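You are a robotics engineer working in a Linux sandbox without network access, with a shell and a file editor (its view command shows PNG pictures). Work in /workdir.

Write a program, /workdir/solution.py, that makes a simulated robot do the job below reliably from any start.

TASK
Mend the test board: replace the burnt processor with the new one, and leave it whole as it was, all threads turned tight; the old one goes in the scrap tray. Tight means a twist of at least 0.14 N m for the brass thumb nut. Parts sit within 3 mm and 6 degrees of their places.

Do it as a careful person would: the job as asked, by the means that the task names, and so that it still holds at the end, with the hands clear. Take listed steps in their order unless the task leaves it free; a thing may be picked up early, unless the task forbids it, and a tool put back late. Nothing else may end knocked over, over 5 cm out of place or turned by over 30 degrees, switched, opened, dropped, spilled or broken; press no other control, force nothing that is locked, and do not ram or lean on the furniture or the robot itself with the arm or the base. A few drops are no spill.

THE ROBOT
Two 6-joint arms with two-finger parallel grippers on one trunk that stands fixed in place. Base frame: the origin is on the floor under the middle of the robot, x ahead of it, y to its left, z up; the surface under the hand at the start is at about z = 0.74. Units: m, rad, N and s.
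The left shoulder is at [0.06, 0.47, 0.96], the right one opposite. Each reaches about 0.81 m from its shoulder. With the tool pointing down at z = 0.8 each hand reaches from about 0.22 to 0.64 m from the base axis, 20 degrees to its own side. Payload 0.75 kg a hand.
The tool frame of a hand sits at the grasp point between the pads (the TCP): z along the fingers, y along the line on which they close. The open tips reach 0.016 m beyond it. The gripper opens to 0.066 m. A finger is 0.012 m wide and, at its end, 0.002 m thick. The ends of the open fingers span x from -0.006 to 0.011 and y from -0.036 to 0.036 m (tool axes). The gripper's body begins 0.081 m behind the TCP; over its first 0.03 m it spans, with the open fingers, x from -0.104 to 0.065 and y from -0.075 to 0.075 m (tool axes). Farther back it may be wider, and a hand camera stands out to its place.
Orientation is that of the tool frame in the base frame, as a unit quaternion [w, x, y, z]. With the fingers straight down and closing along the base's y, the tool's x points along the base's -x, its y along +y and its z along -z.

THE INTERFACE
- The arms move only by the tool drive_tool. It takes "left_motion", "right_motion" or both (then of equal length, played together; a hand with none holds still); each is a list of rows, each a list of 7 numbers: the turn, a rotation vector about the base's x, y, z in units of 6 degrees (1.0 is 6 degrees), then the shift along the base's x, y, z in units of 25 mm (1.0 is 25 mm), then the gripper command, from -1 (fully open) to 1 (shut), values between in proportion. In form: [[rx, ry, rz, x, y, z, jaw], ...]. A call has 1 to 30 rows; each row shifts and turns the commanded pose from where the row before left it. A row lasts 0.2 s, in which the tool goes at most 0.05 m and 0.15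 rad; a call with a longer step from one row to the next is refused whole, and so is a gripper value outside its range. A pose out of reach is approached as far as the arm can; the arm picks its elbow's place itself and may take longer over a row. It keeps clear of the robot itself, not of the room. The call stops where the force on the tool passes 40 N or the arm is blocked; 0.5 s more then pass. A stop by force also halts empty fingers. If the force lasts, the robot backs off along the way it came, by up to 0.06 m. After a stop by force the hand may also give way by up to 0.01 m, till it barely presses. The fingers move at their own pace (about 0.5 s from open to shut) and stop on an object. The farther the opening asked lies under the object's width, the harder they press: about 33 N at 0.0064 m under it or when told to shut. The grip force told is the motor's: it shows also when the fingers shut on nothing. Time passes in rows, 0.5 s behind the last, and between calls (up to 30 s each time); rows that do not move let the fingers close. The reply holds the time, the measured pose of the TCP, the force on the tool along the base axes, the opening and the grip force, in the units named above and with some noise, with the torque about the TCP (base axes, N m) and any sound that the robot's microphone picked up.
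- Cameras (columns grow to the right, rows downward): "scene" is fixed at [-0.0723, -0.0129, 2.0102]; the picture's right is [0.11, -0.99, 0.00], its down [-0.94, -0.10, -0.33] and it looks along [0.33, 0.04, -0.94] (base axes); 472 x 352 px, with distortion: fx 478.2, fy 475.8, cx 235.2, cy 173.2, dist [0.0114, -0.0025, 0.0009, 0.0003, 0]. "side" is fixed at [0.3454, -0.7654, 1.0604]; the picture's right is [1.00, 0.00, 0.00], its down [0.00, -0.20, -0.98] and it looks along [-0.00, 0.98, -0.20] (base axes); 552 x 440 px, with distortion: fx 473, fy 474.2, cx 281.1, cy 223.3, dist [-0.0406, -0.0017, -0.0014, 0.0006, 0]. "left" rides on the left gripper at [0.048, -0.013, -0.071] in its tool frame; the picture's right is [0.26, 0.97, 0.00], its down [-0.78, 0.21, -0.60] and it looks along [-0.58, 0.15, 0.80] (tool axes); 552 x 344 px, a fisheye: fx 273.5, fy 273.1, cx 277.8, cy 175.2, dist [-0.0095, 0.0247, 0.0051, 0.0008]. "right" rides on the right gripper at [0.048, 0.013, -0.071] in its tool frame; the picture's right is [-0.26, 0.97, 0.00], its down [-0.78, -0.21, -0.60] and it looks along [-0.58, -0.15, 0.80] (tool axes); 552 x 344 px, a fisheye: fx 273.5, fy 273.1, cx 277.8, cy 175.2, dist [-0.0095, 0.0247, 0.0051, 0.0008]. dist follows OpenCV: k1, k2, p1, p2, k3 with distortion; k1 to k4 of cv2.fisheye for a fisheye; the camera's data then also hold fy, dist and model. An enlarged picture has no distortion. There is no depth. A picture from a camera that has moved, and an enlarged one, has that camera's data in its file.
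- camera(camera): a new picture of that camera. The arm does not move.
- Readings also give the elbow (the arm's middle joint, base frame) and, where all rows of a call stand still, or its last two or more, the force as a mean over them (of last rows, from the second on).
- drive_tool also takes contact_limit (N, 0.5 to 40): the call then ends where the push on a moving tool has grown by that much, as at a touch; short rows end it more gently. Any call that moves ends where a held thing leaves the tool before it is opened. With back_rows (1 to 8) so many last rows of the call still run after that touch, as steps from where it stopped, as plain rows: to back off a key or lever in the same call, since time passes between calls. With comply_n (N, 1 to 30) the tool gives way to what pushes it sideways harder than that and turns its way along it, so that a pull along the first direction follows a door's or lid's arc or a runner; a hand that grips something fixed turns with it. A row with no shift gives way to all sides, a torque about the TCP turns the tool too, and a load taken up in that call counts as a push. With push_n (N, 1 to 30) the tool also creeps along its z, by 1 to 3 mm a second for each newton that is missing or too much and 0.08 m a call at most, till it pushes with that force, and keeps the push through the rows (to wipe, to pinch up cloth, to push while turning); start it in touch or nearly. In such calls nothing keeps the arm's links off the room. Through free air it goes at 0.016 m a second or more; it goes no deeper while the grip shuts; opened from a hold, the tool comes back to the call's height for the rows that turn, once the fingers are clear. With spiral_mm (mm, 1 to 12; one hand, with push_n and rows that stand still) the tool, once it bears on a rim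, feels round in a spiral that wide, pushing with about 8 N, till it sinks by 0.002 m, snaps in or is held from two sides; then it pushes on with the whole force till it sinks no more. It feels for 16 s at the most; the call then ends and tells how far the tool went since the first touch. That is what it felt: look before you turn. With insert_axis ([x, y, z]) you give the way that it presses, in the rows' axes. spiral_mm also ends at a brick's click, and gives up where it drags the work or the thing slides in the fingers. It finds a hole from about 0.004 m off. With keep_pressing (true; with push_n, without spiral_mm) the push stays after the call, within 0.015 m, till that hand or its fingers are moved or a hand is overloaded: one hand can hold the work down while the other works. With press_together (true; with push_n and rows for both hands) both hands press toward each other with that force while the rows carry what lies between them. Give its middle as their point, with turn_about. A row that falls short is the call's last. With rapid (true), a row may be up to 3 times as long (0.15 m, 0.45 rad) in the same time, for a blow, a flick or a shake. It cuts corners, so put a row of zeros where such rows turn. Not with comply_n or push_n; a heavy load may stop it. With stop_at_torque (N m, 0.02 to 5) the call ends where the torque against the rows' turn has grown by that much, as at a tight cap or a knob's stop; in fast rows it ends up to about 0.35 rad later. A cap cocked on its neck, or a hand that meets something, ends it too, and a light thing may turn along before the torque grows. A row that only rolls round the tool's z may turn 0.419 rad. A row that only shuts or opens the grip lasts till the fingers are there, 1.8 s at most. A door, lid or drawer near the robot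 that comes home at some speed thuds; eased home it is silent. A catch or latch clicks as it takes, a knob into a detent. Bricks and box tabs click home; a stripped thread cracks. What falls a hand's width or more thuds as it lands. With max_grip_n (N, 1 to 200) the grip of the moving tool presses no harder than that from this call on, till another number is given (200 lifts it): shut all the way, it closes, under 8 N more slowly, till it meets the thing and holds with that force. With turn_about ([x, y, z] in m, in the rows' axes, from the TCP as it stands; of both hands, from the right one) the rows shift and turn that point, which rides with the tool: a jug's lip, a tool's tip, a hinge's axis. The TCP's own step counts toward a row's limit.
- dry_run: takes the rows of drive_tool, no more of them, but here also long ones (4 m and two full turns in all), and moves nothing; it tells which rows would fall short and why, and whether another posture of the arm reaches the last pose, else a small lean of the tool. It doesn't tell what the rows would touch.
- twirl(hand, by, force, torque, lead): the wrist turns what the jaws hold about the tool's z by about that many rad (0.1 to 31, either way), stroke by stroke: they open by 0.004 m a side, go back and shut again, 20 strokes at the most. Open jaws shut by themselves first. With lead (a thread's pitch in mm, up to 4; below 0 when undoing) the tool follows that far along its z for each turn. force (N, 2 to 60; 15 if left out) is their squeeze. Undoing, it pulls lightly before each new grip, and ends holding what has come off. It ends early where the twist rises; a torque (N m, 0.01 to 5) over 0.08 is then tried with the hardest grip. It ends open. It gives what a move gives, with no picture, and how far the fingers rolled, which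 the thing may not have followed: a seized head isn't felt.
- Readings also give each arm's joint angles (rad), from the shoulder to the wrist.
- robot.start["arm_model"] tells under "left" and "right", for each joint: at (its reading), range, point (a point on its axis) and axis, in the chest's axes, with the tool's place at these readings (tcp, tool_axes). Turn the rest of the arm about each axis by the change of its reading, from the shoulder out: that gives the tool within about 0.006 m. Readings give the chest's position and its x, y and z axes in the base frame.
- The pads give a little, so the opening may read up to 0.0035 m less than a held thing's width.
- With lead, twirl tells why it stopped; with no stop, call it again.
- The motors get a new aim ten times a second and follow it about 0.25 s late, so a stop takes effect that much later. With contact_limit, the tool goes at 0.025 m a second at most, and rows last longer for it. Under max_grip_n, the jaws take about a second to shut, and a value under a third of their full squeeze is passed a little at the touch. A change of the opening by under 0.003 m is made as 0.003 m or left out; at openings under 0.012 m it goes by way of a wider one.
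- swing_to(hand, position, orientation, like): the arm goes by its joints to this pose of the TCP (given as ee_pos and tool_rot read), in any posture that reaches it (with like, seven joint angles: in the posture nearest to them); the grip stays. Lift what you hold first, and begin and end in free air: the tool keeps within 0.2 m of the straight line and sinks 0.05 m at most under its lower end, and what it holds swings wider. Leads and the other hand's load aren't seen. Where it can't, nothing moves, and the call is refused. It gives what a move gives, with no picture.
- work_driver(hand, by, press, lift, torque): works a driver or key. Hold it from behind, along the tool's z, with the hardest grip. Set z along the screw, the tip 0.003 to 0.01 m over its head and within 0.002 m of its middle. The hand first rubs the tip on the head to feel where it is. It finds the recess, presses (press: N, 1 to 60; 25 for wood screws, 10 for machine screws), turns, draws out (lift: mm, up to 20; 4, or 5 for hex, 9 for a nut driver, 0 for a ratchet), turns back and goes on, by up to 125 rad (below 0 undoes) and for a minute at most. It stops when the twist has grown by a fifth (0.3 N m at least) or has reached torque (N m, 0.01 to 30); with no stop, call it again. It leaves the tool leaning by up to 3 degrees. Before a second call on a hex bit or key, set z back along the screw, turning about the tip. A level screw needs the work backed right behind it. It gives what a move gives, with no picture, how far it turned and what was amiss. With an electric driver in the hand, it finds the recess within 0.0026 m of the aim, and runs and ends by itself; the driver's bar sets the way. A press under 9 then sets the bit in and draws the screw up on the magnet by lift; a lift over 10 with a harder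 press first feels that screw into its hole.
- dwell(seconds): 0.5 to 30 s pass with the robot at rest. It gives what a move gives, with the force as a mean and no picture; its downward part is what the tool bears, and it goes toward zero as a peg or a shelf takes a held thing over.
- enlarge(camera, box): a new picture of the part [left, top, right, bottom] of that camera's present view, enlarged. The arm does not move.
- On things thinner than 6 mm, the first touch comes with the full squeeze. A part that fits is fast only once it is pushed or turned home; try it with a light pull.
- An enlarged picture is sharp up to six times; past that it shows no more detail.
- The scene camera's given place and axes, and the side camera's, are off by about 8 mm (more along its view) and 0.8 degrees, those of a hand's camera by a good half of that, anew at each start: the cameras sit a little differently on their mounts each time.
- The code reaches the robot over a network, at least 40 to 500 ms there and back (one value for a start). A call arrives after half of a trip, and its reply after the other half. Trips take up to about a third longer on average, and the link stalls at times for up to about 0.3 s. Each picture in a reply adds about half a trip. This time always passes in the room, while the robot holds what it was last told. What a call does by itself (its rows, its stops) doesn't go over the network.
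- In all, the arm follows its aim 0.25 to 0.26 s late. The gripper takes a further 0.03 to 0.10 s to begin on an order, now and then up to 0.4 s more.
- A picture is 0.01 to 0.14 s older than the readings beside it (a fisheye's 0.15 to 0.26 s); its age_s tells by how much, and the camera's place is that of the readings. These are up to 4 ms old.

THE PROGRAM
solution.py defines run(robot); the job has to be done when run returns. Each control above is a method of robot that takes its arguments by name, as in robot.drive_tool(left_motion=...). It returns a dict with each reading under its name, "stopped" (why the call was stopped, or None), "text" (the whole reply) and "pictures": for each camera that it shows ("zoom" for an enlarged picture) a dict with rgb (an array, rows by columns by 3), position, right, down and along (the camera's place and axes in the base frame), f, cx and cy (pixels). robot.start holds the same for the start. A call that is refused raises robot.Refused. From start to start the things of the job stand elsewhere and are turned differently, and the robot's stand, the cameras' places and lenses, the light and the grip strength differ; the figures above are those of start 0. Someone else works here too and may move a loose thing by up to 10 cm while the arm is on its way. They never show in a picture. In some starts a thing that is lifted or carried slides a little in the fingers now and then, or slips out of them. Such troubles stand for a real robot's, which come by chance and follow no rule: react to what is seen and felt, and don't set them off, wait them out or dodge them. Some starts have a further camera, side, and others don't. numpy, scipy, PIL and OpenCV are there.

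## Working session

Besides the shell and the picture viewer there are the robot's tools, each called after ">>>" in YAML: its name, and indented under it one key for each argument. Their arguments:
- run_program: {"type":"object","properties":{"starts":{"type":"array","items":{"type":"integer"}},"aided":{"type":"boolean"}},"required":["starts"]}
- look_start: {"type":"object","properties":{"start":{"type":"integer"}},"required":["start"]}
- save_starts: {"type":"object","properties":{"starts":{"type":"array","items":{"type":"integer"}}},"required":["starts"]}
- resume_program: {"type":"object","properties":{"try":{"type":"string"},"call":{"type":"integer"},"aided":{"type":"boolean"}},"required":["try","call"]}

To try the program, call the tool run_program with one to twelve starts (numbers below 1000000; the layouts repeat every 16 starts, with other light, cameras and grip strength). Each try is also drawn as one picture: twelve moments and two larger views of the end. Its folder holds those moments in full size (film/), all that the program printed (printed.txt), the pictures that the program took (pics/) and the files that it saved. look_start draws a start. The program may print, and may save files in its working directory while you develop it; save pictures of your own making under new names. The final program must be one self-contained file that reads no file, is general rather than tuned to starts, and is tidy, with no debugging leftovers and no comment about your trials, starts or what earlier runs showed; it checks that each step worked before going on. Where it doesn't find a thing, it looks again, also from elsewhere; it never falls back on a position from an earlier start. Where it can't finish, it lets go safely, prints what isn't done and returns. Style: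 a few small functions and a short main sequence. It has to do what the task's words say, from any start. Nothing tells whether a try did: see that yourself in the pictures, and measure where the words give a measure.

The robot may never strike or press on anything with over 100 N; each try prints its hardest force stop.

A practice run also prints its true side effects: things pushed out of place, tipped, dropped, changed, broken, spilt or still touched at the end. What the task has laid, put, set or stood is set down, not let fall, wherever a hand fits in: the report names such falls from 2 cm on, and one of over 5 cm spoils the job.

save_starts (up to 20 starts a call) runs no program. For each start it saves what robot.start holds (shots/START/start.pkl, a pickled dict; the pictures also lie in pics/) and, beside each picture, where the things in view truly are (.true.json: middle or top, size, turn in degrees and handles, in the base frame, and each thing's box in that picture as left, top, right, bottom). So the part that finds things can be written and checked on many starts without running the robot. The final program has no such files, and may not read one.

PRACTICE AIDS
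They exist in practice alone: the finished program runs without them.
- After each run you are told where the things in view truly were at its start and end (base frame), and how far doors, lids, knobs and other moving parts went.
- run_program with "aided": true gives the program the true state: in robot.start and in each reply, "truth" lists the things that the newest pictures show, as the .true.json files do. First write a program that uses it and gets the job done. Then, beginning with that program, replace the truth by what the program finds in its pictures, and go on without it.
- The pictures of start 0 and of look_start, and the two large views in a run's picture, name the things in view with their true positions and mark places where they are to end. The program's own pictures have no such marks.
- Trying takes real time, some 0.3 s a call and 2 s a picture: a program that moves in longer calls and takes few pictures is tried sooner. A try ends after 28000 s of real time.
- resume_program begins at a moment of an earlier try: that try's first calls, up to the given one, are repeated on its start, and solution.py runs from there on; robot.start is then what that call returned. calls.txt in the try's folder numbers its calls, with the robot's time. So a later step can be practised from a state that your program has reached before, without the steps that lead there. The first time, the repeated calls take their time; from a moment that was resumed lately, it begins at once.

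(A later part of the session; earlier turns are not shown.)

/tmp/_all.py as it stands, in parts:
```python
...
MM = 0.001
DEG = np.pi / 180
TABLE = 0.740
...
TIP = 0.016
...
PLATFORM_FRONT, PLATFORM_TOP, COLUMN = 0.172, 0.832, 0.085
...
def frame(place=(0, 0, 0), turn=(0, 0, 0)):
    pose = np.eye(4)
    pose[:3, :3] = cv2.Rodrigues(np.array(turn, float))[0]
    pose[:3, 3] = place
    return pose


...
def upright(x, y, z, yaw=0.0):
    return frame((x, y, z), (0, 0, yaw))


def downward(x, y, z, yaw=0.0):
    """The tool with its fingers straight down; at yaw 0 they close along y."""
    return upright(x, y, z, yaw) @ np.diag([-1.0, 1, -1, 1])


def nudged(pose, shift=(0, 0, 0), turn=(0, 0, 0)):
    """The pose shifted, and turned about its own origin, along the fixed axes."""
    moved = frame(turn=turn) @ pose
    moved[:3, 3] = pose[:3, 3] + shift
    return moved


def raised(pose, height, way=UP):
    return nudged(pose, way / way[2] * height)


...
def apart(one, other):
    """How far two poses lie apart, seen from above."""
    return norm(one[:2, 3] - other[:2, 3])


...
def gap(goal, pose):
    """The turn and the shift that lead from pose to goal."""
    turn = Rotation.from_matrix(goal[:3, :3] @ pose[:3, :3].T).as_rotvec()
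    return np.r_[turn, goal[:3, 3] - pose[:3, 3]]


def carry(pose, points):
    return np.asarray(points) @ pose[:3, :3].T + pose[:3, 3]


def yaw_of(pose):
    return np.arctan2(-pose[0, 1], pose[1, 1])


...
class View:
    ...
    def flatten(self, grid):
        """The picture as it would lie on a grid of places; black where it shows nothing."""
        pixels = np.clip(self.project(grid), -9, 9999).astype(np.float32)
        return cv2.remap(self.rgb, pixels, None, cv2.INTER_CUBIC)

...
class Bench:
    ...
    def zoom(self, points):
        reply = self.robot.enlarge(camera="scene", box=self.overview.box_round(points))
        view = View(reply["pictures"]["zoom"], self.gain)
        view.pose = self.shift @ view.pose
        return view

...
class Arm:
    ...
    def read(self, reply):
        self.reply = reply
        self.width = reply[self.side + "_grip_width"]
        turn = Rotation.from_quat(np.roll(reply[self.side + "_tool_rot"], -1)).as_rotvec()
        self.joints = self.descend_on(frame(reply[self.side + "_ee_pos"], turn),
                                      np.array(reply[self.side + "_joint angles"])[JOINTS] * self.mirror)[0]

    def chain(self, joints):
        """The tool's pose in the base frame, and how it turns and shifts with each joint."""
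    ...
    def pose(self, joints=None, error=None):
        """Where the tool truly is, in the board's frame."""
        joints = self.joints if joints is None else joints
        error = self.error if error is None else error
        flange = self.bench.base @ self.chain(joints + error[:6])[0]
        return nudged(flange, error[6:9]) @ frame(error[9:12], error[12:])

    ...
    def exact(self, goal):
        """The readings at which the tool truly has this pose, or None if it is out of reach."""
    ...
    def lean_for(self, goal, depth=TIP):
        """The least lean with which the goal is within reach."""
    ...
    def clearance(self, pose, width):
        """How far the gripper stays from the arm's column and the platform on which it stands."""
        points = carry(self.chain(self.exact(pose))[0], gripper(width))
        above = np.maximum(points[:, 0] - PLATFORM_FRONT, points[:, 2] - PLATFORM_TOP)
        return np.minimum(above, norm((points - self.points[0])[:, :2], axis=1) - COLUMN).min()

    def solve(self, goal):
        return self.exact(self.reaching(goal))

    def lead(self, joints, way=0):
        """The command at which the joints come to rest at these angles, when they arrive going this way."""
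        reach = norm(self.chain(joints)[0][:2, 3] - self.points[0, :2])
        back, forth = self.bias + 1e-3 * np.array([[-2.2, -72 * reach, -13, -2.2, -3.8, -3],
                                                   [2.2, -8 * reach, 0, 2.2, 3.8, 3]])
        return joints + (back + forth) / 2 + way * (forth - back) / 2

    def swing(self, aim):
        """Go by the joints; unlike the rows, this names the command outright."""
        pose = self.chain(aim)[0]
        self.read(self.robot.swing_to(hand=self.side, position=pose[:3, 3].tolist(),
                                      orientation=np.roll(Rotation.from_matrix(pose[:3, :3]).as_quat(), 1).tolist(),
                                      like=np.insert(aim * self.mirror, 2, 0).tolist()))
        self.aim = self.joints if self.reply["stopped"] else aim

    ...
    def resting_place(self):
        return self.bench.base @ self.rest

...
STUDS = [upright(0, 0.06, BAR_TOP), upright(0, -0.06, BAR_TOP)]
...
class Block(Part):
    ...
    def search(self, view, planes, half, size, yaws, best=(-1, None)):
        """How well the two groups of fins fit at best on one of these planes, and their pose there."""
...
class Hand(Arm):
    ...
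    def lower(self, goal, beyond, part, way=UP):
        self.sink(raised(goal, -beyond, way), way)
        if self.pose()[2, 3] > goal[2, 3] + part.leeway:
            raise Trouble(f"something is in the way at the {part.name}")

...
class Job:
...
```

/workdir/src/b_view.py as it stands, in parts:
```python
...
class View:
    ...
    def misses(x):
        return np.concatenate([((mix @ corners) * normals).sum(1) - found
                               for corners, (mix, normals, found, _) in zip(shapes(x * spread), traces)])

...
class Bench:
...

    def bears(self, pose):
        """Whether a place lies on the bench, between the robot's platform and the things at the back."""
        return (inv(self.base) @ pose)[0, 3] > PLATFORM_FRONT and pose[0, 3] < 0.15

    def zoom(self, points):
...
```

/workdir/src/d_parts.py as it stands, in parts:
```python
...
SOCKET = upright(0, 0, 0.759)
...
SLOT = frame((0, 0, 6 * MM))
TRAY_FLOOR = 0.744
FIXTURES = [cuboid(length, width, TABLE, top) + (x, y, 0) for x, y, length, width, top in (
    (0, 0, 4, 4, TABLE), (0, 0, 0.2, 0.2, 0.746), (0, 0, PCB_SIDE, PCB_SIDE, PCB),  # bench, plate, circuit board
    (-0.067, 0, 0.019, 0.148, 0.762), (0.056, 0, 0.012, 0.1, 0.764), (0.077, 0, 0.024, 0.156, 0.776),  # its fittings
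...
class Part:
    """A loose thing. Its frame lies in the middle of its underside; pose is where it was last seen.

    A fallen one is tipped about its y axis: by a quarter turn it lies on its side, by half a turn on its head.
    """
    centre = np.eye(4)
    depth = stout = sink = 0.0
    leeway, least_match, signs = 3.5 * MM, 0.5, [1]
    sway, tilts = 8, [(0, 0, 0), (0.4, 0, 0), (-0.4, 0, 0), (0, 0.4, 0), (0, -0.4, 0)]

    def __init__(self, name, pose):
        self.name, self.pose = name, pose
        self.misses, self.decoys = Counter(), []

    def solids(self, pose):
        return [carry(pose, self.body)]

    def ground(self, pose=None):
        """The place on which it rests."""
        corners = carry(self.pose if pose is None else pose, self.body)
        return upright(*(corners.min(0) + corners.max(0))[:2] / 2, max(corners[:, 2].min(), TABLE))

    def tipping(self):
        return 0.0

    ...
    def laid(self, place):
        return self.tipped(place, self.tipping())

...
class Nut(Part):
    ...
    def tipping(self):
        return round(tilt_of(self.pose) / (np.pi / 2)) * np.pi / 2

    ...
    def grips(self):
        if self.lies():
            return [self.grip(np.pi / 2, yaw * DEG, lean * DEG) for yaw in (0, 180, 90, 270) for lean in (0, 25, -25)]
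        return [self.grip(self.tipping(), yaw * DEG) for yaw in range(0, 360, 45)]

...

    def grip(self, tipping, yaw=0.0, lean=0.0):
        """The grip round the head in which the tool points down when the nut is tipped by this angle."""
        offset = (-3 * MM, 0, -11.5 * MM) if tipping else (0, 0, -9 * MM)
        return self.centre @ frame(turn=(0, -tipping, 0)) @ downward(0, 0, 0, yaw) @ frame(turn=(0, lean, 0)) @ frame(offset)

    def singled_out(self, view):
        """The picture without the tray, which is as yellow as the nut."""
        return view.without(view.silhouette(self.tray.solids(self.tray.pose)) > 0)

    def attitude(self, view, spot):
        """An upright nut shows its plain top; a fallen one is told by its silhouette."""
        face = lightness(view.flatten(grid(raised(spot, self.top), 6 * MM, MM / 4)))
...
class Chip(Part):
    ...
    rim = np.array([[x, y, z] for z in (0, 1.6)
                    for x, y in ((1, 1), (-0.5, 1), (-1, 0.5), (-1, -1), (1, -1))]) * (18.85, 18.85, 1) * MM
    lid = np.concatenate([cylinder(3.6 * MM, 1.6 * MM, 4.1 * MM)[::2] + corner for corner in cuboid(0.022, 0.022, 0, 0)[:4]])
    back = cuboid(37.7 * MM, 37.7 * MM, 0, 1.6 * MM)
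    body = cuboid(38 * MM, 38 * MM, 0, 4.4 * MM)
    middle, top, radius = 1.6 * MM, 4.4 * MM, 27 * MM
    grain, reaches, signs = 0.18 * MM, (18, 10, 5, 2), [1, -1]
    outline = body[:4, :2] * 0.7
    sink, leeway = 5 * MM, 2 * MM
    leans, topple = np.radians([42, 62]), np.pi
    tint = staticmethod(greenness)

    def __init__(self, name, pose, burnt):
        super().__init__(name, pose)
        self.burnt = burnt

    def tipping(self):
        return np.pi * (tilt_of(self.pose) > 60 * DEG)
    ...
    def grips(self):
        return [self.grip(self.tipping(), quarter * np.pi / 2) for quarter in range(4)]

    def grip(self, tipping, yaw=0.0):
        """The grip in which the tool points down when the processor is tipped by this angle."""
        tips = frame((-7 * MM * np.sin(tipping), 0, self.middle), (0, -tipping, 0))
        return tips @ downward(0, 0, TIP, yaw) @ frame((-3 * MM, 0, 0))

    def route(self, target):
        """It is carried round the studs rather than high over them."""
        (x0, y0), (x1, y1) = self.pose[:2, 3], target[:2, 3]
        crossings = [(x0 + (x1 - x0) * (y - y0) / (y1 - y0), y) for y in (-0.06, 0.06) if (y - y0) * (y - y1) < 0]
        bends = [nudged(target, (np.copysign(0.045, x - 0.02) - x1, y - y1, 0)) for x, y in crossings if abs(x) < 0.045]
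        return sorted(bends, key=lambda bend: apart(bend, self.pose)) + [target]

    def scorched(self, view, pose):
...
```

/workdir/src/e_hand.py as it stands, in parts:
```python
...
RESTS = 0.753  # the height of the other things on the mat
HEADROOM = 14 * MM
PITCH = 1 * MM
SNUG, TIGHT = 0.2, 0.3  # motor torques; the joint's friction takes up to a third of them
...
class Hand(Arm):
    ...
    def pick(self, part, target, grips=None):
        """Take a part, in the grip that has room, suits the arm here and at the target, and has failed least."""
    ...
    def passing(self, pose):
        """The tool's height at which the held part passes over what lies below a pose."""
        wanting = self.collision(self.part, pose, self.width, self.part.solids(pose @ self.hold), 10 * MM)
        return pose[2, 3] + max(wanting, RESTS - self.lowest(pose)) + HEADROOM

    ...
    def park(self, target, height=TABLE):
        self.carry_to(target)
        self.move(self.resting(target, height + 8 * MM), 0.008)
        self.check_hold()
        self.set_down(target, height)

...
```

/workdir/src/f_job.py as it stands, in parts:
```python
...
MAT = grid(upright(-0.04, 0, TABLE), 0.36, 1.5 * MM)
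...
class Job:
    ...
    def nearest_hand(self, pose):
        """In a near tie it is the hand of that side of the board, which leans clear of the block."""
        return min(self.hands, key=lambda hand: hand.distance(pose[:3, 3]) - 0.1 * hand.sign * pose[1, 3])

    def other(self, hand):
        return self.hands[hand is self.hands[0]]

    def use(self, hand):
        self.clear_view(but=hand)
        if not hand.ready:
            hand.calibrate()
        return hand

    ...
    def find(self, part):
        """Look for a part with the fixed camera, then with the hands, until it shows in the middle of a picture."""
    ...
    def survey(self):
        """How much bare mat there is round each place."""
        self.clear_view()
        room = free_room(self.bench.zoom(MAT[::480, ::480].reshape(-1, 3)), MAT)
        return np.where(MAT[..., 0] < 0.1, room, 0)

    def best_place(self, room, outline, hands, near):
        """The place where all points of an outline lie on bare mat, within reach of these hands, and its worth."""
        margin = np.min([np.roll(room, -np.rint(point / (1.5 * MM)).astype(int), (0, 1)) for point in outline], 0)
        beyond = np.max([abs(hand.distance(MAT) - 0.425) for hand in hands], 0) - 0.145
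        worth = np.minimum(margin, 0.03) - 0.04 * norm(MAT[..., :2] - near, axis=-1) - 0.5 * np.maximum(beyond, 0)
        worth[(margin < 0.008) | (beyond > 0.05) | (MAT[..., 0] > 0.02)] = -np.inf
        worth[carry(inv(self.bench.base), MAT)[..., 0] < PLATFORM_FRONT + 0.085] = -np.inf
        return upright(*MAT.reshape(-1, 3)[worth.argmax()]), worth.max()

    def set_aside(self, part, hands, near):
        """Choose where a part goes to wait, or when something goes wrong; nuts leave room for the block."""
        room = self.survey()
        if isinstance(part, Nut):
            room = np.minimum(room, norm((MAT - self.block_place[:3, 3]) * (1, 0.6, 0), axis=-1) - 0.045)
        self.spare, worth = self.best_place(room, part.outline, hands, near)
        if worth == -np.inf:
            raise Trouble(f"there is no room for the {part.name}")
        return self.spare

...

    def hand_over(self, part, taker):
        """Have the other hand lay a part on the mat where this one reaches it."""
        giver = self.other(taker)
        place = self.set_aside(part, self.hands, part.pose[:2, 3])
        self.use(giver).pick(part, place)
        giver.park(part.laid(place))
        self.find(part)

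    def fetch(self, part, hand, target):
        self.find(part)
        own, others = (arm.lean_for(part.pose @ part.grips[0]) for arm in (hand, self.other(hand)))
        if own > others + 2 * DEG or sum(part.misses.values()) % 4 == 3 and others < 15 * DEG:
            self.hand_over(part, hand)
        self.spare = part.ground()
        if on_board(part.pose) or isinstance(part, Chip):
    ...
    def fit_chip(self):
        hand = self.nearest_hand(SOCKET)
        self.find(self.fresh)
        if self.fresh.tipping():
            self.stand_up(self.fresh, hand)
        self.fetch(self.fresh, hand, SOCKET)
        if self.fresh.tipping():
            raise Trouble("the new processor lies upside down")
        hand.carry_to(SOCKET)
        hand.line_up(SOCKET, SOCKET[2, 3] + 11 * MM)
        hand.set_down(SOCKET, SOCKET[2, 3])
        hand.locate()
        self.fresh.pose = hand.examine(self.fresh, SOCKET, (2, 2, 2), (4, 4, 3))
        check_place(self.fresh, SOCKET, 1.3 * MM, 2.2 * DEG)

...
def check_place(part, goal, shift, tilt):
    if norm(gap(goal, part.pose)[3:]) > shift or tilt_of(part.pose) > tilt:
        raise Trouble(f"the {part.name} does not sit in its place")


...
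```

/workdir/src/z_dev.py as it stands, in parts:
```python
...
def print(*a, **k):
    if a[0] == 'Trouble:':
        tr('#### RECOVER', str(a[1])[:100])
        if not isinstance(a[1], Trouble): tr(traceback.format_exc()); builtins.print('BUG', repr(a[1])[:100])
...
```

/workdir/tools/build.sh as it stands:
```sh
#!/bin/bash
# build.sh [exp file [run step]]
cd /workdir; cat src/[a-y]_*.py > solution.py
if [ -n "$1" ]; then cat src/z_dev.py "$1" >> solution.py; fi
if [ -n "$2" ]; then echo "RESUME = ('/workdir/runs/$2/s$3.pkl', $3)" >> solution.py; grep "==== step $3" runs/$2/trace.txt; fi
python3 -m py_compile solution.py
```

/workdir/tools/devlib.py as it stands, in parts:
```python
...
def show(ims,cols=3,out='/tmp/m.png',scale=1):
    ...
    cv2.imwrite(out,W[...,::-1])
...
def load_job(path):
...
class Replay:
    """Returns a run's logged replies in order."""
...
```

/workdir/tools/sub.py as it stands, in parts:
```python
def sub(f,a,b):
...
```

```bash
cd /workdir && cat tools/devlib.py | head -40; grep -h "robot's body" runs/*/trace.txt | cut -c1-190 | head -20
```

```text
import glob,pickle,json,os
_src=''.join(open(f).read() for f in sorted(glob.glob('/workdir/src/[a-y]_*.py')))
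exec(compile(_src,'/tmp/_all.py','exec')); open('/tmp/_all.py','w').write(_src)
np.set_printoptions(precision=2,suppress=True,linewidth=200)
def show(ims,cols=3,out='/tmp/m.png',scale=1):
    ims=[np.clip(i,0,255).astype(np.uint8) for i in ims]; ims=[np.dstack([i]*3) if i.ndim==2 else i for i in ims]
    if scale!=1: ims=[cv2.resize(i,None,fx=scale,fy=scale,interpolation=cv2.INTER_AREA) for i in ims]
    h=max(i.shape[0] for i in ims); w=max(i.shape[1] for i in ims); rows=-(-len(ims)//cols)
    W=np.zeros((h*rows,w*min(cols,len(ims)),3),np.uint8)
    for k,i in enumerate(ims): W[k//cols*h:k//cols*h+i.shape[0],k%cols*w:k%cols*w+i.shape[1]]=i
    cv2.imwrite(out,W[...,::-1])
from PIL import Image
def pic(path):
    j=json.load(open(path.replace('.png','.json'))); j['rgb']=np.array(Image.open(path).convert('RGB')); return j
def state(path):
    d=pickle.load(open(path,'rb')); bench=Bench.__new__(Bench); bench.__dict__.update(d['bench']); arms={}
    for s in ('left','right'):
        a=Arm.__new__(Arm); a.__dict__.update(d[s]); a.bench=bench; arms[s]=a
    return bench,arms,d
def pnp(view,known,start):
    view.pose=start
    for reach in (40,8,3):
        pairs=match_print(view,known,reach)
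        if pairs is None: return None
        P=view.pose
        f=least_squares(lambda x: softened((view.project(pairs[0],nudged(P,x[3:],x[:3]))-pairs[1]).ravel(),.5),np.zeros(6),x_scale=.01)
        view.pose=nudged(P,f.x[3:],f.x[:3])
    return view.pose,len(pairs[0]),np.sqrt((f.fun**2).mean())
def mkview(d):
    v=View.__new__(View); v.__dict__.update(d); v.rgb=v.rgb.astype(np.float32); return v
def data(pat,tag):
    out=[]
    for f in sorted(glob.glob(f'/workdir/runs/{pat}/data.pkl')):
        d=pickle.load(open(f,'rb'))
        for e in d['D']:
            if e['tag']==tag: e['view']=mkview(e['view']); e['run']=f.split('/')[-2]; e['start_truth']=d['truth']; out.append(e)
    return out
class _Rob: pass
def load_job(path):
    class U(pickle.Unpickler):
 744    !! [drive_tool] None left hand out of reach, approached as far as the arm can=row 16 (row 16: the arm would meet the robot's body; short by 0.001 m and 0.14 rad)
 746    !! [drive_tool] None left hand out of reach, approached as far as the arm can=row 1 (row 1: the arm would meet the robot's body; short by 0.004 m and 0.017 rad)
 749    !! [drive_tool] None left hand out of reach, approached as far as the arm can=row 2 (row 2: the arm would meet the robot's body; short by 0.001 m and 0.122 rad)
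 750    !! [drive_tool] None left hand out of reach, approached as far as the arm can=row 1 (row 1: the arm would meet the robot's body; short by 0.001 m and 0.14 rad)
 751    !! [drive_tool] None left hand out of reach, approached as far as the arm can=row 1 (row 1: the arm would meet the robot's body; short by 0.001 m and 0.14 rad)
 752    !! [drive_tool] None left hand out of reach, approached as far as the arm can=row 1 (row 1: the arm would meet the robot's body; short by 0.002 m and 0.14 rad)
 753    !! [drive_tool] None left hand out of reach, approached as far as the arm can=row 1 (row 1: the arm would meet the robot's body; short by 0.001 m and 0.14 rad)
 565    !! [drive_tool] stopped in row 20 (left hand): the arm was blocked (arm near the robot's body); the comman left hand out of reach, approached as far as the arm can=row 20 (row 20: th
 566    xx drive: stopped in row 20 (left hand): the arm was blocked (arm near the robot's body); the commanded pose is now the measured one
 566 #### RECOVER stopped in row 20 (left hand): the arm was blocked (arm near the robot's body); the commanded pose i
 571    !! [drive_tool] None left hand out of reach, approached as far as the arm can=row 11 (row 11: the arm would meet the robot's body; short by 0.017 m and 0.14 rad)
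 576    !! [drive_tool] None left hand out of reach, approached as far as the arm can=row 1 (row 1: the arm would meet the robot's body; short by 0.009 m and 0.017 rad)
 581    !! [drive_tool] None left hand out of reach, approached as far as the arm can=row 1 (row 1: the arm would meet the robot's body; short by 0.003 m and 0.052 rad)
 590    !! [drive_tool] None left hand out of reach, approached as far as the arm can=row 13 (row 13: the arm would meet the robot's body; short by 0.015 m and 0.105 rad)
 595    !! [drive_tool] None left hand out of reach, approached as far as the arm can=row 1 (row 1: the arm would meet the robot's body; short by 0.008 m and 0.0 rad)
 600    !! [drive_tool] None left hand out of reach, approached as far as the arm can=row 1 (row 1: the arm would meet the robot's body; short by 0.009 m and 0.105 rad)
 609    !! [drive_tool] None left hand out of reach, approached as far as the arm can=row 13 (row 13: the arm would meet the robot's body; short by 0.015 m and 0.105 rad)
 614    !! [drive_tool] None left hand out of reach, approached as far as the arm can=row 1 (row 1: the arm would meet the robot's body; short by 0.009 m and 0.0 rad)
 619    !! [drive_tool] None left hand out of reach, approached as far as the arm can=row 1 (row 1: the arm would meet the robot's body; short by 0.01 m and 0.105 rad)
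 628    !! [drive_tool] None left hand out of reach, approached as far as the arm can=row 12 (row 12: the arm would meet the robot's body; short by 0.01 m and 0.052 rad)
```

```bash
cd /workdir && cat > exp/plat.py <<'E'
RESUME = None
def experiment(robot):
    job = Job(robot); out = []
    for hand in job.hands: hand.swing(hand.lead(hand.solve(hand.resting_place())))
    for hand, y in ((job.hands[0], 0.05), (job.hands[1], -0.1)):
        for yaw in range(0, 360, 30):
            hand.swing(hand.solve(downward(0.26, y, 0.92, yaw * DEG)))
            at = hand.chain(hand.aim)[0]
            for x in (0.195, 0.21, 0.225, 0.24):
                for lean in (-15, 0, 15):
                    piv = frame((0.003, 0, TIP))
                    goal = downward(x, y, 0.753, yaw * DEG) @ piv @ frame(turn=(0, lean * DEG, 0)) @ inv(piv)
                    if hand.exact(goal) is None: continue
                    mid = raised(goal, 0.1, goal[:3, 2])
                    rows = [[*(gap(b, a) / np.repeat([6 * DEG, 0.025], 3)).tolist(), 0.0] for a, b in ((at, mid), (mid, goal))]
                    r = robot.dry_run(**{hand.side + '_motion': rows})
                    out.append((hand.side, y, yaw, x, lean, hand.clearance(goal, 0.033), goal, r['text']))
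        hand.swing(hand.lead(hand.solve(hand.resting_place())))
    pickle.dump(out, open('plat.pkl', 'wb'))
E
tools/build.sh exp/plat.py
```

```text
(no output)
```

>>> run_program:
  starts: [217]
  aided: true

```text
start 217: the program ran to its end; ended at 71 s after 316 calls; force stops 0; side effects: none; picture: runs/072_start217/film.png
truly, at the start (base frame, m): new processor middle [0.297, -0.039, 0.755], turned -92.0 degrees; finned aluminium block middle [0.412, 0.112, 0.78], turned -90.0 degrees; black clamp bar middle [0.412, 0.112, 0.773], turned -90.0 degrees; brass thumb nut middle [0.412, 0.172, 0.788], turned -90.0 degrees; brass thumb nut middle [0.412, 0.052, 0.788], turned -90.0 degrees; rig scrap top [0.424, -0.088, 0.744], turned -56.0 degrees; pink chip rest middle [0.297, -0.039, 0.746], turned -92.0 degrees; scrap tray middle [0.424, -0.088, 0.751], turned -56.0 degrees; pink chip rest middle [0.262, 0.317, 0.746], turned -90.0 degrees; swab tube middle [0.315, 0.507, 0.781], turned -90.0 degrees; black blower middle [0.267, -0.265, 0.745], turned -98.0 degrees; disk caddy middle [0.387, -0.263, 0.745], turned -87.0 degrees; green swab lid middle [0.315, 0.563, 0.748], turned -90.0 degrees; yellow dusting brush middle [0.315, 0.62, 0.785], turned -90.0 degrees; test board leaflet middle [0.679, 0.023, 0.873], turned -96.0 degrees; copper heat pipe middle [0.497, -0.358, 0.753], turned -90.0 degrees
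truly, at the end (base frame, m): new processor middle [0.297, -0.039, 0.755], turned -92.0 degrees; finned aluminium block middle [0.412, 0.112, 0.78], turned -90.0 degrees; black clamp bar middle [0.412, 0.112, 0.773], turned -90.0 degrees; brass thumb nut middle [0.412, 0.172, 0.788], turned -90.0 degrees; brass thumb nut middle [0.412, 0.052, 0.788], turned -90.0 degrees; rig scrap top [0.424, -0.088, 0.744], turned -56.0 degrees; swab tube middle [0.315, 0.507, 0.781], turned -90.0 degrees; yellow dusting brush middle [0.315, 0.62, 0.785], turned -90.0 degrees; green swab lid middle [0.315, 0.563, 0.748], turned -90.0 degrees; blue main board middle [0.327, -0.41, 0.748], turned -88.0 degrees; orange spray cap middle [0.315, 0.675, 0.752], turned -90.0 degrees; blue spray bottle middle [0.315, 0.735, 0.793], turned -90.0 degrees; pink chip rest middle [0.262, 0.317, 0.746], turned -90.0 degrees; pink cooler rest middle [0.497, -0.36, 0.748], turned -90.0 degrees; black blower middle [0.267, -0.265, 0.745], turned -98.0 degrees; white cleaning caddy middle [0.5, 0.64, 0.754], turned -90.0 degrees
```

```bash
cd /workdir && python3 - <<'E'
import pickle,re,numpy as np
o=pickle.load(open('runs/072_start217/plat.pkl','rb'))
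print(o[0][-1][:400]); 
for side in ('left','right'):
  for yaw in range(0,360,30):
    s=''
    for e in o:
        if e[0]==side and e[2]==yaw:
            m=re.search(r"body; short by ([0-9.]+) m",e[-1]); 
            s+=f" {e[5]*1000:4.0f}"+(f"!{float(m.group(1))*1000:<2.0f}" if m else ('?  ' if 'short' in e[-1] and 'none' not in e[-1].lower() and 'no row' not in e[-1].lower() else '   '))+(' |' if e[4]==15 else '')
    print(side[0],f'{yaw:3d}',s)
E
```

```text
left hand would fall short: row 1, 2 (row 1: the arm would meet the robot's body; short by 0.004 m and 0.0 rad; no clear posture reaches the last pose from here)
l   0   -24!4    -9!58    0!4  |  -24!3    -9!14    8    |  -22!53   -3!14   18    |  -16!33    5!3    30    |
l  30   -33!4   -23!101   -8!62 |  -26!3   -12!78    3!27 |  -22!105   -6!45   12    |  -16!69    3      23    |
l  60   -33!3   -24!101  -19!103 |  -28!106  -19!101  -11!76 |  -19!105   -9!72   -2!43 |  -12!75   -3!42    4    |
l  90   -27!106  -21!101  -27!105 |  -19!106  -14!101  -19!105 |  -12!76   -9!71  -14!78 |   -7!19   -2!12   -8!21 |
l 120   -18!102  -24!101  -34!3  |  -10!74  -19!94  -28!105 |   -2!42   -9!71  -19!97 |    6      -3!42  -14!75 |
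l 150    -8!59  -23!100  -34!4  |    4!19  -12!74  -26!105 |   19      -1!47  -18!92 |   34      12     -11!71 |
l 180    14      -5!59  -22!4  |   29      10     -11!96 |   41      19     -11!59 |   41      19     -11!22 |
l 210    -8!59  -23!100  -34!4  |    4!20  -12!73  -26!3  |   19      -1!47  -18!93 |   34      12     -11!70 |
l 240   -18!101  -24!101  -34!3  |   -9!73  -19!95  -28!106 |   -2!43   -9!69  -19!97 |    5      -3!41  -14!75 |
l 270   -27!105  -21!101  -27!106 |  -18!105  -14!101  -19!106 |  -12!76   -9!71  -14!76 |   -7!20   -2!12   -8!22 |
l 300   -33!3   -24!101  -19!104 |  -28!105  -19!101  -11!77 |  -19!104   -9!72   -2!43 |  -12!75   -3!42    4    |
l 330   -33!4   -23!101   -8!61 |  -26!105  -12!78    3!27 |  -22!104   -6!45   12    |  -16!69    3      23    |
r   0   -24!4    -9!58    0!4  |  -24!3    -9!14    8    |  -22!53   -3!14   18    |  -16!33    5!3    30    |
r  30   -33!4   -23!101   -8!62 |  -26!105  -12!78    3!27 |  -22!104   -6!45   12    |  -16!69    3      23    |
r  60   -33!3   -24!101  -19!103 |  -28!106  -19!101  -11!76 |  -19!105   -9!72   -2!43 |  -12!75   -3!42    4    |
r  90   -27!106  -21!101  -27!105 |  -19!106  -14!101  -19!105 |  -12!76   -9!71  -14!76 |   -7!19   -2!12   -8!23 |
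r 120   -18!102  -24!101  -34!3  |   -9!74  -19!95  -28!105 |   -2!43   -9!69  -19!97 |    5      -3!41  -14!75 |
r 150    -8!59  -23!100  -34!4  |    4!19  -12!73  -26!3  |   19      -1!47  -18!92 |   34      12     -11!71 |
r 180    14      -5!59  -22!4  |   29      10     -11!96 |   41      19     -11!59 |   41      19     -11!22 |
r 210    -8!59  -23!100  -34!4  |    4!20  -12!74  -26!105 |   19      -1!47  -18!93 |   34      12     -11!70 |
r 240   -19!101  -24!101  -34!3  |  -10!73  -19!95  -28!106 |   -2!45   -9!71  -19!97 |    7?     -2!44  -14!75 |
r 270   -27!105  -20!101  -27!106 |  -19!105  -14!101  -19!106 |  -12!76   -9!71  -14!78 |   -7!20   -2!12   -8!21 |
r 300   -33!3   -24!101  -19!104 |  -28!105  -19!101  -11!77 |  -19!104   -9!72   -2!43 |  -12!75   -3!42    4    |
r 330   -33!4   -23!101   -8!61 |  -26!3   -12!78    3!27 |  -22!104   -6!45   12    |  -16!69    3      23    |
```

```bash
cd /workdir && cp -r src bak/src_072 && python3 - <<'E'
exec(open('/workdir/tools/sub.py').read())
sub('d_parts.py','''    def grip(self, tipping, yaw=0.0):
        """The grip in which the tool points down when the processor is tipped by this angle."""
        tips = frame((-7 * MM * np.sin(tipping), 0, self.middle), (0, -tipping, 0))
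        return tips @ downward(0, 0, TIP, yaw) @ frame((-3 * MM, 0, 0))

    def route(self, target):
        """It is carried round the studs rather than high over them."""
        (x0, y0), (x1, y1) = self.pose[:2, 3], target[:2, 3]
        crossings = [(x0 + (x1 - x0) * (y - y0) / (y1 - y0), y) for y in (-0.06, 0.06) if (y - y0) * (y - y1) < 0]
        bends = [nudged(target, (np.copysign(0.045, x - 0.02) - x1, y - y1, 0)) for x, y in crossings if abs(x) < 0.045]
        return sorted(bends, key=lambda bend: apart(bend, self.pose)) + [target]
''','''    def grip(self, tipping, yaw=0.0, lean=0.0):
        """The grip in which the tool points down when the processor is tipped by this angle."""
        tips = frame((-7 * MM * np.sin(tipping), 0, self.middle), (0, -tipping, 0)) @ downward(0, 0, 0, yaw)
        return tips @ frame(turn=(0, lean, 0)) @ frame(((10 * np.sin(lean) - 3) * MM, 0, -TIP))

    def route(self, target):
        """It goes between the guides and along the memory slots, rather than high over a stud."""
        ends = np.clip([self.pose[1, 3], target[1, 3]], -0.07, 0.07)
        bends = [nudged(target, (LANE - target[0, 3], y - target[1, 3], 0)) for y in ends]
        return bends * bool(np.ptp(ends) > 0.02 and max(self.pose[0, 3], target[0, 3]) > LANE) + [target]
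''')
sub('d_parts.py','''TRAY_FLOOR = 0.744
''','''TRAY_FLOOR = 0.744
LANE = -0.064
''')
sub('d_parts.py','''    leeway, least_match, signs = 3.5 * MM, 0.5, [1]
''','''    leeway, headroom, least_match, signs = 3.5 * MM, 14 * MM, 0.5, [1]
''')
sub('d_parts.py','''    sink, leeway = 5 * MM, 2 * MM
''','''    sink, leeway, headroom = 5 * MM, 2 * MM, 8 * MM
''')
sub('e_hand.py','HEADROOM = 14 * MM\n','')
sub('e_hand.py','+ HEADROOM','+ self.part.headroom')
sub('f_job.py','''    def hand_over(self, part, taker):
        """Have the other hand lay a part on the mat where this one reaches it."""
        giver = self.other(taker)
        place = self.set_aside(part, self.hands, part.pose[:2, 3])
        self.use(giver).pick(part, place)
        giver.park(part.laid(place))
        self.find(part)

    def fetch(self, part, hand, target):
        self.find(part)
        own, others = (arm.lean_for(part.pose @ part.grips[0]) for arm in (hand, self.other(hand)))
        if own > others + 2 * DEG or sum(part.misses.values()) % 4 == 3 and others < 15 * DEG:
            self.hand_over(part, hand)
''','''    def lay_out(self, part, hand, yaw=0.0, grips=None):
        """Have a hand lay a part on the mat where both reach it."""
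        place = part.laid(self.set_aside(part, self.hands, part.pose[:2, 3]) @ upright(0, 0, 0, yaw))
        self.use(hand).pick(part, place, grips)
        hand.park(place)
        self.find(part)

    def fetch(self, part, hand, target):
        """Take a part; one that lies too near the platform, or too far from this hand, is first laid out."""
        self.find(part)
        if isinstance(part, Chip) and self.bench.ahead(part.pose[:3, 3]) < 0.072:
            aslant = [part.grip(part.tipping(), *np.radians(way)) for way in product((0, 90, 180, 270), (30, -30))]
            self.lay_out(part, self.nearest_hand(part.pose), yaw_of(part.pose), aslant)
        own, others = (arm.lean_for(part.pose @ part.grips[0]) for arm in (hand, self.other(hand)))
        if own > others + 2 * DEG or sum(part.misses.values()) % 4 == 3 and others < 15 * DEG:
            self.lay_out(part, self.other(hand))
''')
sub('f_job.py','''worth[carry(inv(self.bench.base), MAT)[..., 0] < PLATFORM_FRONT + 0.085] = -np.inf''','''worth[self.bench.ahead(MAT) < 0.085] = -np.inf''')
sub('b_view.py','''    def bears(self, pose):
        """Whether a place lies on the bench, between the robot's platform and the things at the back."""
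        return (inv(self.base) @ pose)[0, 3] > PLATFORM_FRONT and pose[0, 3] < 0.15
''','''    def ahead(self, places):
        """How far places lie ahead of the robot's platform."""
        return carry(inv(self.base), places)[..., 0] - PLATFORM_FRONT

    def bears(self, pose):
        """Whether a place lies on the bench, between the platform and the things at the back."""
        return self.ahead(pose[:3, 3]) > 0 and pose[0, 3] < 0.15
''')
sub('f_job.py','''        """Choose where a part goes to wait, or when something goes wrong; nuts leave room for the block."""
        room = self.survey()
        if isinstance(part, Nut):
            room = np.minimum(room, norm((MAT - self.block_place[:3, 3]) * (1, 0.6, 0), axis=-1) - 0.045)
''','''        """Choose where a part goes to wait; nuts leave room for the block and keep off the processors' ways."""
        room = self.survey()
        if isinstance(part, Nut):
            ways = [np.linspace((LANE, -0.07, TABLE), end.ground()[:3, 3], 8) for end in (self.fresh, self.tray)]
            room = np.min([room, norm((MAT - self.block_place[:3, 3]) * (1, 0.6, 0), axis=-1) - 0.045,
                           *(0.022 + 0.15 * norm(MAT - point, axis=-1) for point in np.concatenate(ways))], 0)
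''')
sub('f_job.py','check_place(self.fresh, SOCKET, 1.3 * MM, 2.2 * DEG)','check_place(self.fresh, SOCKET, 1.3 * MM, 3 * DEG)')
E
grep -n "hand_over" src/*.py exp/*.py; grep -h "set_aside: right nut" runs/06[0-9]*/trace.txt | head -20; ls runs/071_start209/ ; ls runs/071_start209/pics | head -12
```

```text
 172 set_aside: right nut [ -70.  -214.5    0. ] y-0.0 t0.0
 164 set_aside: right nut [-205.  -63.    0.] y-0.0 t0.0
 791 set_aside: right nut [-205.  -133.5    0. ] y-0.0 t0.0
 822 set_aside: right nut [-205.  -133.5    0. ] y-0.0 t0.0
 854 set_aside: right nut [-205.  -133.5    0. ] y-0.0 t0.0
 885 set_aside: right nut [-205.  -133.5    0. ] y-0.0 t0.0
 916 set_aside: right nut [-205.  -133.5    0. ] y-0.0 t0.0
 948 set_aside: right nut [-205.  -133.5    0. ] y-0.0 t0.0
 981 set_aside: right nut [-205.  -133.5    0. ] y-0.0 t0.0
1012 set_aside: right nut [-205.  -133.5    0. ] y-0.0 t0.0
1043 set_aside: right nut [-205.  -133.5    0. ] y-0.0 t0.0
1075 set_aside: right nut [-205.  -133.5    0. ] y-0.0 t0.0
 174 set_aside: right nut [ -74.5 -139.5    0. ] y-0.0 t0.0
 824 set_aside: right nut [-19.  133.5   0. ] y-0.0 t0.0
 202 set_aside: right nut [ -73.  -139.5    0. ] y-0.0 t0.0
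 218 set_aside: right nut [ -73.  -139.5    0. ] y-0.0 t0.0
 193 set_aside: right nut [ -71.5 -135.     0. ] y-0.0 t0.0
 180 set_aside: right nut [-205.  -63.    0.] y-0.0 t0.0
 189 set_aside: right nut [ -46. -135.    0.] y-0.0 t0.0
 205 set_aside: right nut [ -62.5 -135.     0. ] y-0.0 t0.0
calls.txt
film
film.png
log.pkl
pics
printed.txt
s1.pkl
s2.pkl
s3.pkl
s4.pkl
s5.pkl
solution.py
trace.txt
views.pkl
000_left.json
000_left.png
000_right.json
000_right.png
000_scene.json
000_scene.png
000_side.json
000_side.png
003_scene.json
003_scene.png
004_zoom.json
004_zoom.png
```

```bash
cd /workdir && sed -n 38,70p tools/devlib.py; cat tools/pics.py; head -c 600 runs/071_start209/pics/004_zoom.json; ls -d runs/*/s2.pkl | sed 's/.*runs.//; s/.s2.pkl//' | tail -60 | tr '\n' ' '
```

```text
class _Rob: pass
def load_job(path):
    class U(pickle.Unpickler):
        def persistent_load(s, i): return None
    d = U(open(path, 'rb')).load(); made = {}
    def build(o):
        if isinstance(o, list): return [build(v) for v in o]
        if isinstance(o, dict) and '__c' in o:
            if id(o) not in made:
                c = globals()[o['__c']]; made[id(o)] = x = c.__new__(c); x.__dict__.update({k: build(v) for k, v in o.items() if k != '__c'})
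            return made[id(o)]
        return o
    job = build(d["job"]); job.bench.parts = [*job.nuts, job.block, job.burnt, job.fresh, job.tray]
    for p in job.bench.parts: p.misses = Counter(); p.decoys = []
    return job
def scene_view(job, path):
    v = View(pic(path)); v.pose = job.bench.shift @ v.pose; return v
class Done(BaseException): pass
class Replay:
    """Returns a run's logged replies in order."""
    class Refused(Exception): pass
    def __init__(s, run, n, until=1e9):
        s.log = pickle.load(open(f'/workdir/runs/{run}/log.pkl', 'rb')); s.until = until
        files = [f for f in sorted(glob.glob(f'/workdir/runs/{run}/pics/*.png'), key=lambda f: int(f.split('/')[-1].split('_')[0])) if '/000_' not in f]
        shots = [e[0] for e in s.log if e[1] in ('camera', 'enlarge')]
        s.files = dict(zip(shots, files[-len(shots):])); s.by = {e[0]: e for e in s.log}; s.n = n
    def __getattr__(s, name):
        def call(**kw):
            s.n += 1
            if s.n > s.until or s.n not in s.by: raise Done()
            n, was, _, r = s.by[s.n]; assert was == name, (n, was, name)
            if n in s.files: r = dict(r, pictures={'zoom' if name == 'enlarge' else kw['camera']: pic(s.files[n])})
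            return r
import sys
exec(open('/workdir/tools/devlib.py').read())
ims=[]; S=int(os.environ.get('S',330))
for a in sys.argv[1:]:
    if 'start' in a: r=Replay(a,0); continue
    k=min(r.files,key=lambda m:abs(m-int(a))); im=pic(r.files[k])['rgb']; im=cv2.resize(im,None,fx=S/max(im.shape),fy=S/max(im.shape),interpolation=cv2.INTER_AREA); cv2.putText(im,str(k),(3,14),0,.5,(0,255,0)); ims.append(im)
show(ims,int(os.environ.get('C',4)))
{"position": [0.0716, 0.3116, 1.6725], "right": [-0.6106, -0.7919, 0.0], "down": [-0.7122, 0.5492, -0.4373], "along": [0.3463, -0.267, -0.8993], "f": 1316.3, "cx": 408.4, "cy": 3.3, "age_s": 0.032}050_start35 050_start36 050_start38 050_start43 050_start7 051_start48 051_start49 051_start50 051_start53 051_start54 051_start56 051_start58 051_start61 052_start64 052_start65 052_start66 052_start70 052_start74 052_start77 054_start80 054_start81 054_start86 054_start90 054_start93 055_start129 055_start130 055_start131 055_start134 055_start136 055_start138 055_start141 064_start273 064_start314 064_start332 065_start135 065_start215 065_start231 065_start314 066_start242 066_start268 066_start274 066_start287 066_start298 066_start329 066_start334 066_start335 066_start337 066_start352 068_start409 070_start209 070_start210 070_start218 070_start221 070_start223 071_start209 071_start210 071_start212 071_start213 071_start214 071_start217 
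```

```bash
cd /workdir && cat > tools/parktest.py <<'E'
import sys,re
exec(open('/workdir/tools/devlib.py').read())
ims=[];seen=set()
for f in sorted(glob.glob('/workdir/runs/*/s2.pkl'))[::-1]:
    run=f.split('/')[-2]; lay=int(run.split('start')[1])%16
    if lay in seen or int(run[:3])<50: continue
    t=open(f.replace('s2.pkl','trace.txt')).read(); m=re.search(r'(\d+) set_aside: right nut \[(.*?)\]',t)
    if not m: continue
    job=load_job(f); n=int(m.group(1)); r=Replay(run,n-1); job.bench.robot=r; job.clear_view=lambda:None
    if not hasattr(job,'block_place'): continue
    seen.add(lay)
    hand=job.nearest_hand(STUDS[1]); 
    p=job.set_aside(job.nuts[1],[hand],(-0.04,-0.135))
    print(lay,run,hand.side,'old',m.group(2),'new',p[:2,3]/MM,'chip',job.fresh.pose[:2,3]/MM)
    r.n=n-1; v=job.bench.zoom(MAT[::480, ::480].reshape(-1, 3)); im=v.flatten(MAT).clip(0,255).astype(np.uint8).copy()
    def px(q): return (int((q[1]-MAT[0,0,1])/1.5e-3),int((q[0]-MAT[0,0,0])/1.5e-3))
    cv2.circle(im,px(p[:2,3]),7,(0,255,0),2); cv2.circle(im,px(np.array([float(x) for x in m.group(2).split()])*MM),7,(255,0,255),1); cv2.circle(im,px(job.block_place[:2,3]),25,(0,255,255),1)
    cv2.putText(im,str(lay),(20,130),0,.8,(0,255,0),2); ims.append(im[100:360,20:420])
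show(ims,4,scale=.75)
E
python3 tools/parktest.py
```

```text
9 071_start217 left old  -53.5 -135.     0.  new [-134.5  -85.5] chip [-113.41 -155.02]
6 071_start214 right old  -76. -135.    0. new [ -82. -177.] chip [-149.51 -197.61]
5 071_start213 left old -127.  -109.5    0.  new [-134.5 -100.5] chip [-106.79 -172.3 ]
4 071_start212 left old  -76.  -133.5    0.  new [-130. -102.] chip [-109.82 -207.82]
2 071_start210 left old  -47.5 -135.     0.  new [ -58.  -172.5] chip [-117.74 -171.12]
1 071_start209 left old  -71.5 -211.5    0.  new [ -71.5 -211.5] chip [ -99.26 -153.06]
15 070_start223 left old -101.5 -138.     0.  new [-103.  -148.5] chip [ -79.75 -234.1 ]
13 070_start221 left old  -46. -135.    0. new [ -46.  -145.5] chip [ -81.59 -226.21]
10 070_start218 left old -202.  -66.    0. new [-202.  -66.] chip [-143.95  -95.06]
0 066_start352 left old  -71.5 -133.5    0.  new [ -82.  -139.5] chip [-142.48 -103.15]
14 066_start334 left old  -80.5 -138.     0.  new [-136. -108.] chip [-121.18 -216.73]
12 066_start268 left old  -62.5 -135.     0.  new [-124.  -127.5] chip [ -87.29 -248.6 ]
7 065_start231 left old  -71.5 -135.     0.  new [ -73.  -157.5] chip [-173.72 -107.96]
8 055_start136 left old  -47.5 -135.     0.  new [ -58. -174.] chip [-114.86 -153.48]
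3 055_start131 left old  -70.  -133.5    0.  new [ -70.  -133.5] chip [-137.23 -143.08]
11 050_start43 right old -122.5 -121.5    0.  new [ -73. -150.] chip [-158.24  -43.69]
```

View /tmp/m.png

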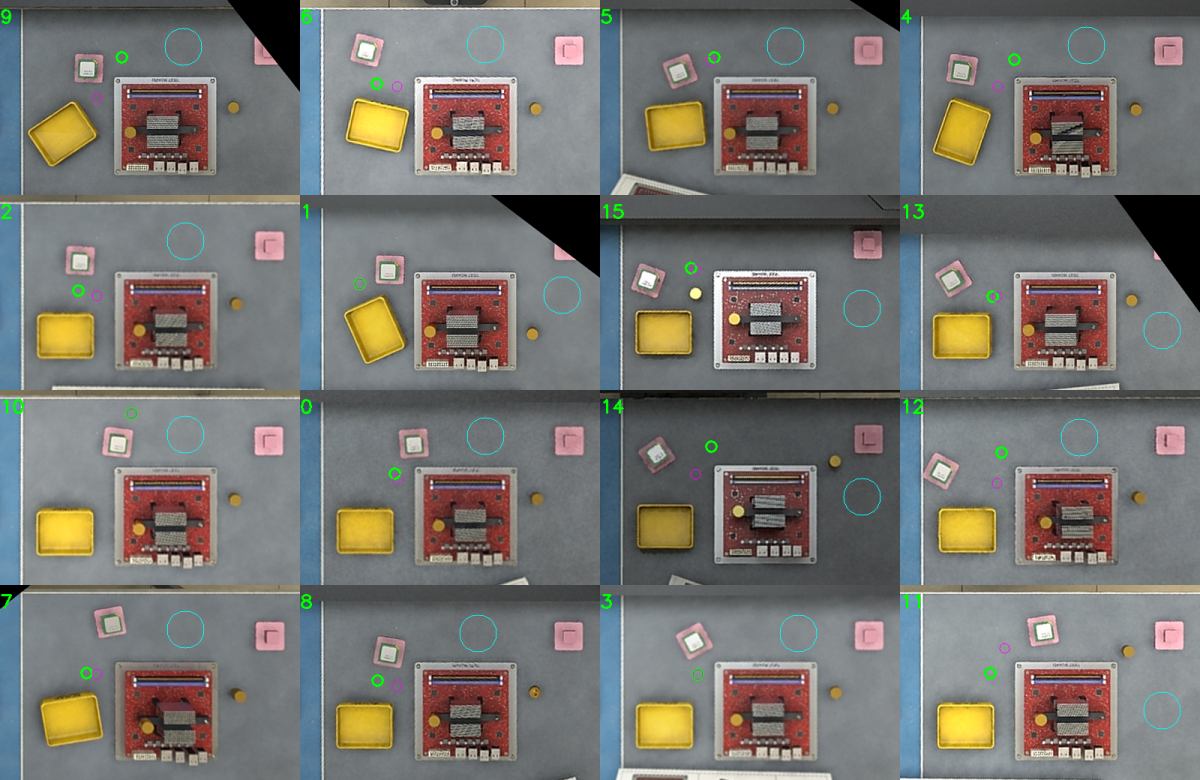

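```bash
cd /workdir && awk '$1>=1011 && $1<=1200' runs/071_start214/trace.txt | grep -v "find:\|set_aside\|xx" | cut -c1-220 | head -30; echo; awk '$1>=2129 && $1<=2260' runs/071_start212/trace.txt | grep -v "find:\|set_aside\|xx" | cut -c1-220 | head -20
```

```text
1011 #### DROP burnt processor from [ -30.7 -102.5   35.1] y-12.3 t0.4  T:(-25,-101,4 y-12 t33)
1023 fit: burnt processor [ -25.6 -101.8   13.8] y167.8 t33.4 d[-1.9 -2.2 13.8] m0.87 of 25 T:(-25,-101,4 y-12 t33)
1029 fit: burnt processor [ -25.2 -102.3   13.6] y167.9 t33.4 d[ 0.3 -0.5 -0.2] m0.86 of 1 T:(-25,-101,4 y-12 t33)
1046 sink: -0.6,-0.4,24.3 0.0,-0.1,23.2 -0.2,-0.0,20.4 -0.0,0.1,18.4 -0.7,0.2,16.5 -1.0,0.1,14.8 -0.0,-0.0,12.8 0.3,0.3,10.9 0.5,-0.1,9.9 0.1,-0.0,7.6 -0.5,-0.1,6.6 -1.8,-1.8,7.2 -2.9,-3.9,7.9 -3.0,-6.0,8.4 F0.4
1046 #### RECOVER something is in the way at the burnt processor
1063 fit: burnt processor [ -26.5 -102.2   12.9] y-4.5 t33.0 d[1.8 2.8 9.9] m0.87 of 25 T:(-26,-100,4 y-5 t31)
1073 fit: burnt processor [ -26.7 -101.4   12.9] y-4.6 t32.0 d[-0.2  0.7 -0. ] m0.87 of 1 T:(-26,-100,4 y-5 t31)
1090 sink: -0.8,1.4,20.6 0.1,0.3,21.6 -1.1,-1.1,19.0 -1.7,-0.7,17.0 0.1,-0.4,14.7 0.7,0.7,12.7 -0.8,-0.1,10.0 0.4,0.3,9.0 0.0,-1.8,7.1 -0.0,-1.7,6.6 -0.8,-2.4,6.8 -2.6,-5.2,7.6 -3.2,-6.6,7.8 -3.9,-8.4,8.3 F-1.1
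1090 #### RECOVER something is in the way at the burnt processor
1107 fit: burnt processor [ -30.2 -104.    13.1] y0.2 t33.4 d[ 2.2  3.1 10.4] m0.97 of 1 T:(-30,-102,4 y0 t32)
1118 fit: burnt processor [ -30.5 -103.2   13.1] y-0.2 t32.6 d[-0.4  0.8  0. ] m0.98 of 1 T:(-30,-102,4 y0 t32)
1136 sink: -1.0,-0.6,23.2 0.3,-0.4,23.0 -1.2,-0.9,19.9 -0.8,-0.7,18.3 0.0,-0.2,16.1 0.0,1.0,14.1 -0.7,0.2,10.9 -0.3,0.2,8.7 0.2,-1.1,7.5 0.5,-0.7,7.1 -0.5,-1.6,6.2 -1.1,-2.7,6.6 -2.0,-4.3,7.0 -2.5,-6.7,7.7 F-2.3
1136 #### RECOVER something is in the way at the burnt processor
1153 fit: burnt processor [ -32.6 -103.3   12.9] y-176.9 t31.3 d[-1.6 -1.7 10.1] m0.86 of 25 T:(-32,-103,4 y3 t31)
1158 locate: FAILED
1164 fit: burnt processor [ -32.2 -104.3   13.6] y-177.2 t31.1 d[ 0.4 -1.   0.7] m0.60 of 1 T:(-32,-103,4 y3 t31)
1180 sink: -0.1,1.8,23.3 -0.7,0.7,19.9 -0.9,0.6,18.9 -0.9,-0.0,16.4 0.2,-0.7,15.2 -0.1,-0.1,12.3 -0.2,0.5,10.2 0.9,0.0,9.3 -0.7,-1.8,7.6 0.0,-1.9,7.3 1.1,-2.3,6.7 -0.1,-4.4,6.9 -1.0,-5.5,7.3 -1.3,-7.0,7.6 F-1.6
1180 #### RECOVER something is in the way at the burnt processor
1197 fit: burnt processor [ -34.1 -105.8   13.2] y-177.4 t32.5 d[-1.4 -1.5  9.5] m0.88 of 25 T:(-34,-105,4 y3 t32)

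2129 #### DROP new processor from [-59.  -90.9  36.2] y-2.0 t1.8  T:(-61,-102,0 y0 t22)
2140 fit: new processor [ -60.6 -101.7    6.3] y0.1 t22.6 d[-1.   1.3  6.3] m0.99 of 1 T:(-61,-102,0 y0 t22)
2146 fit: new processor [ -60.6 -101.8    6.2] y0.1 t22.1 d[ 0.  -0.  -0.1] m0.80 of 1 T:(-61,-102,0 y0 t22)
2159 trim: 13 calls, miss [-0.3 -0.7  1.2]
2173 sink: -0.6,0.3,26.7 -1.6,1.7,21.9 -0.6,1.0,20.9 -0.7,0.7,18.8 -0.4,-0.5,16.5 0.2,0.1,14.2 0.7,-0.0,13.1 0.2,-0.3,11.0 0.5,0.2,11.2 0.2,1.1,10.6 -0.9,2.3,8.7 -0.5,1.8,8.7 -0.5,1.8,8.6 -0.7,2.5,8.7 F0.3
2173 #### RECOVER something is in the way at the new processor
2188 fit: new processor [-62.5 -99.7   7.4] y-0.9 t24.1 d[ 0.7 -2.   7.4] m0.99 of 1 T:(-62,-100,0 y-1 t23)
2194 fit: new processor [-62.5 -99.4   7.6] y-0.7 t22.4 d[0.  0.3 0.1] m0.86 of 1 T:(-62,-100,0 y-1 t23)
2213 sink: -0.6,0.6,25.6 -1.9,1.2,21.2 -1.0,0.2,19.9 -0.7,0.3,17.6 0.0,0.1,15.5 0.2,0.1,14.8 0.1,3.0,12.7 0.1,1.2,12.5 0.4,0.9,7.9 0.6,0.9,8.2 -0.4,1.3,7.6 -1.3,2.2,7.3 -2.2,4.5,7.7 -2.9,5.3,7.9 F-1.7
2213 #### RECOVER something is in the way at the new processor
2229 fit: new processor [-64.5 -96.5   7.7] y0.2 t26.1 d[-1.   1.2  7.5] m0.94 of 2 T:(-65,-97,0 y0 t26)
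2235 fit: new processor [-64.2 -96.6   7.1] y0.0 t25.6 d[ 0.3 -0.  -0.6] m0.84 of 1 T:(-65,-97,0 y0 t26)
2251 sink: -0.2,0.2,26.4 -1.4,1.9,23.0 -0.4,-0.2,20.8 -0.7,-0.3,18.7 -0.5,0.3,17.4 -0.2,-0.1,15.3 -0.4,0.2,13.2 -0.1,-0.0,12.4 -0.1,1.9,10.3 0.6,1.0,9.5 0.4,1.5,9.5 -0.2,2.9,9.6 -0.6,4.2,10.3 F-1.1
2251 #### RECOVER something is in the way at the new processor
```

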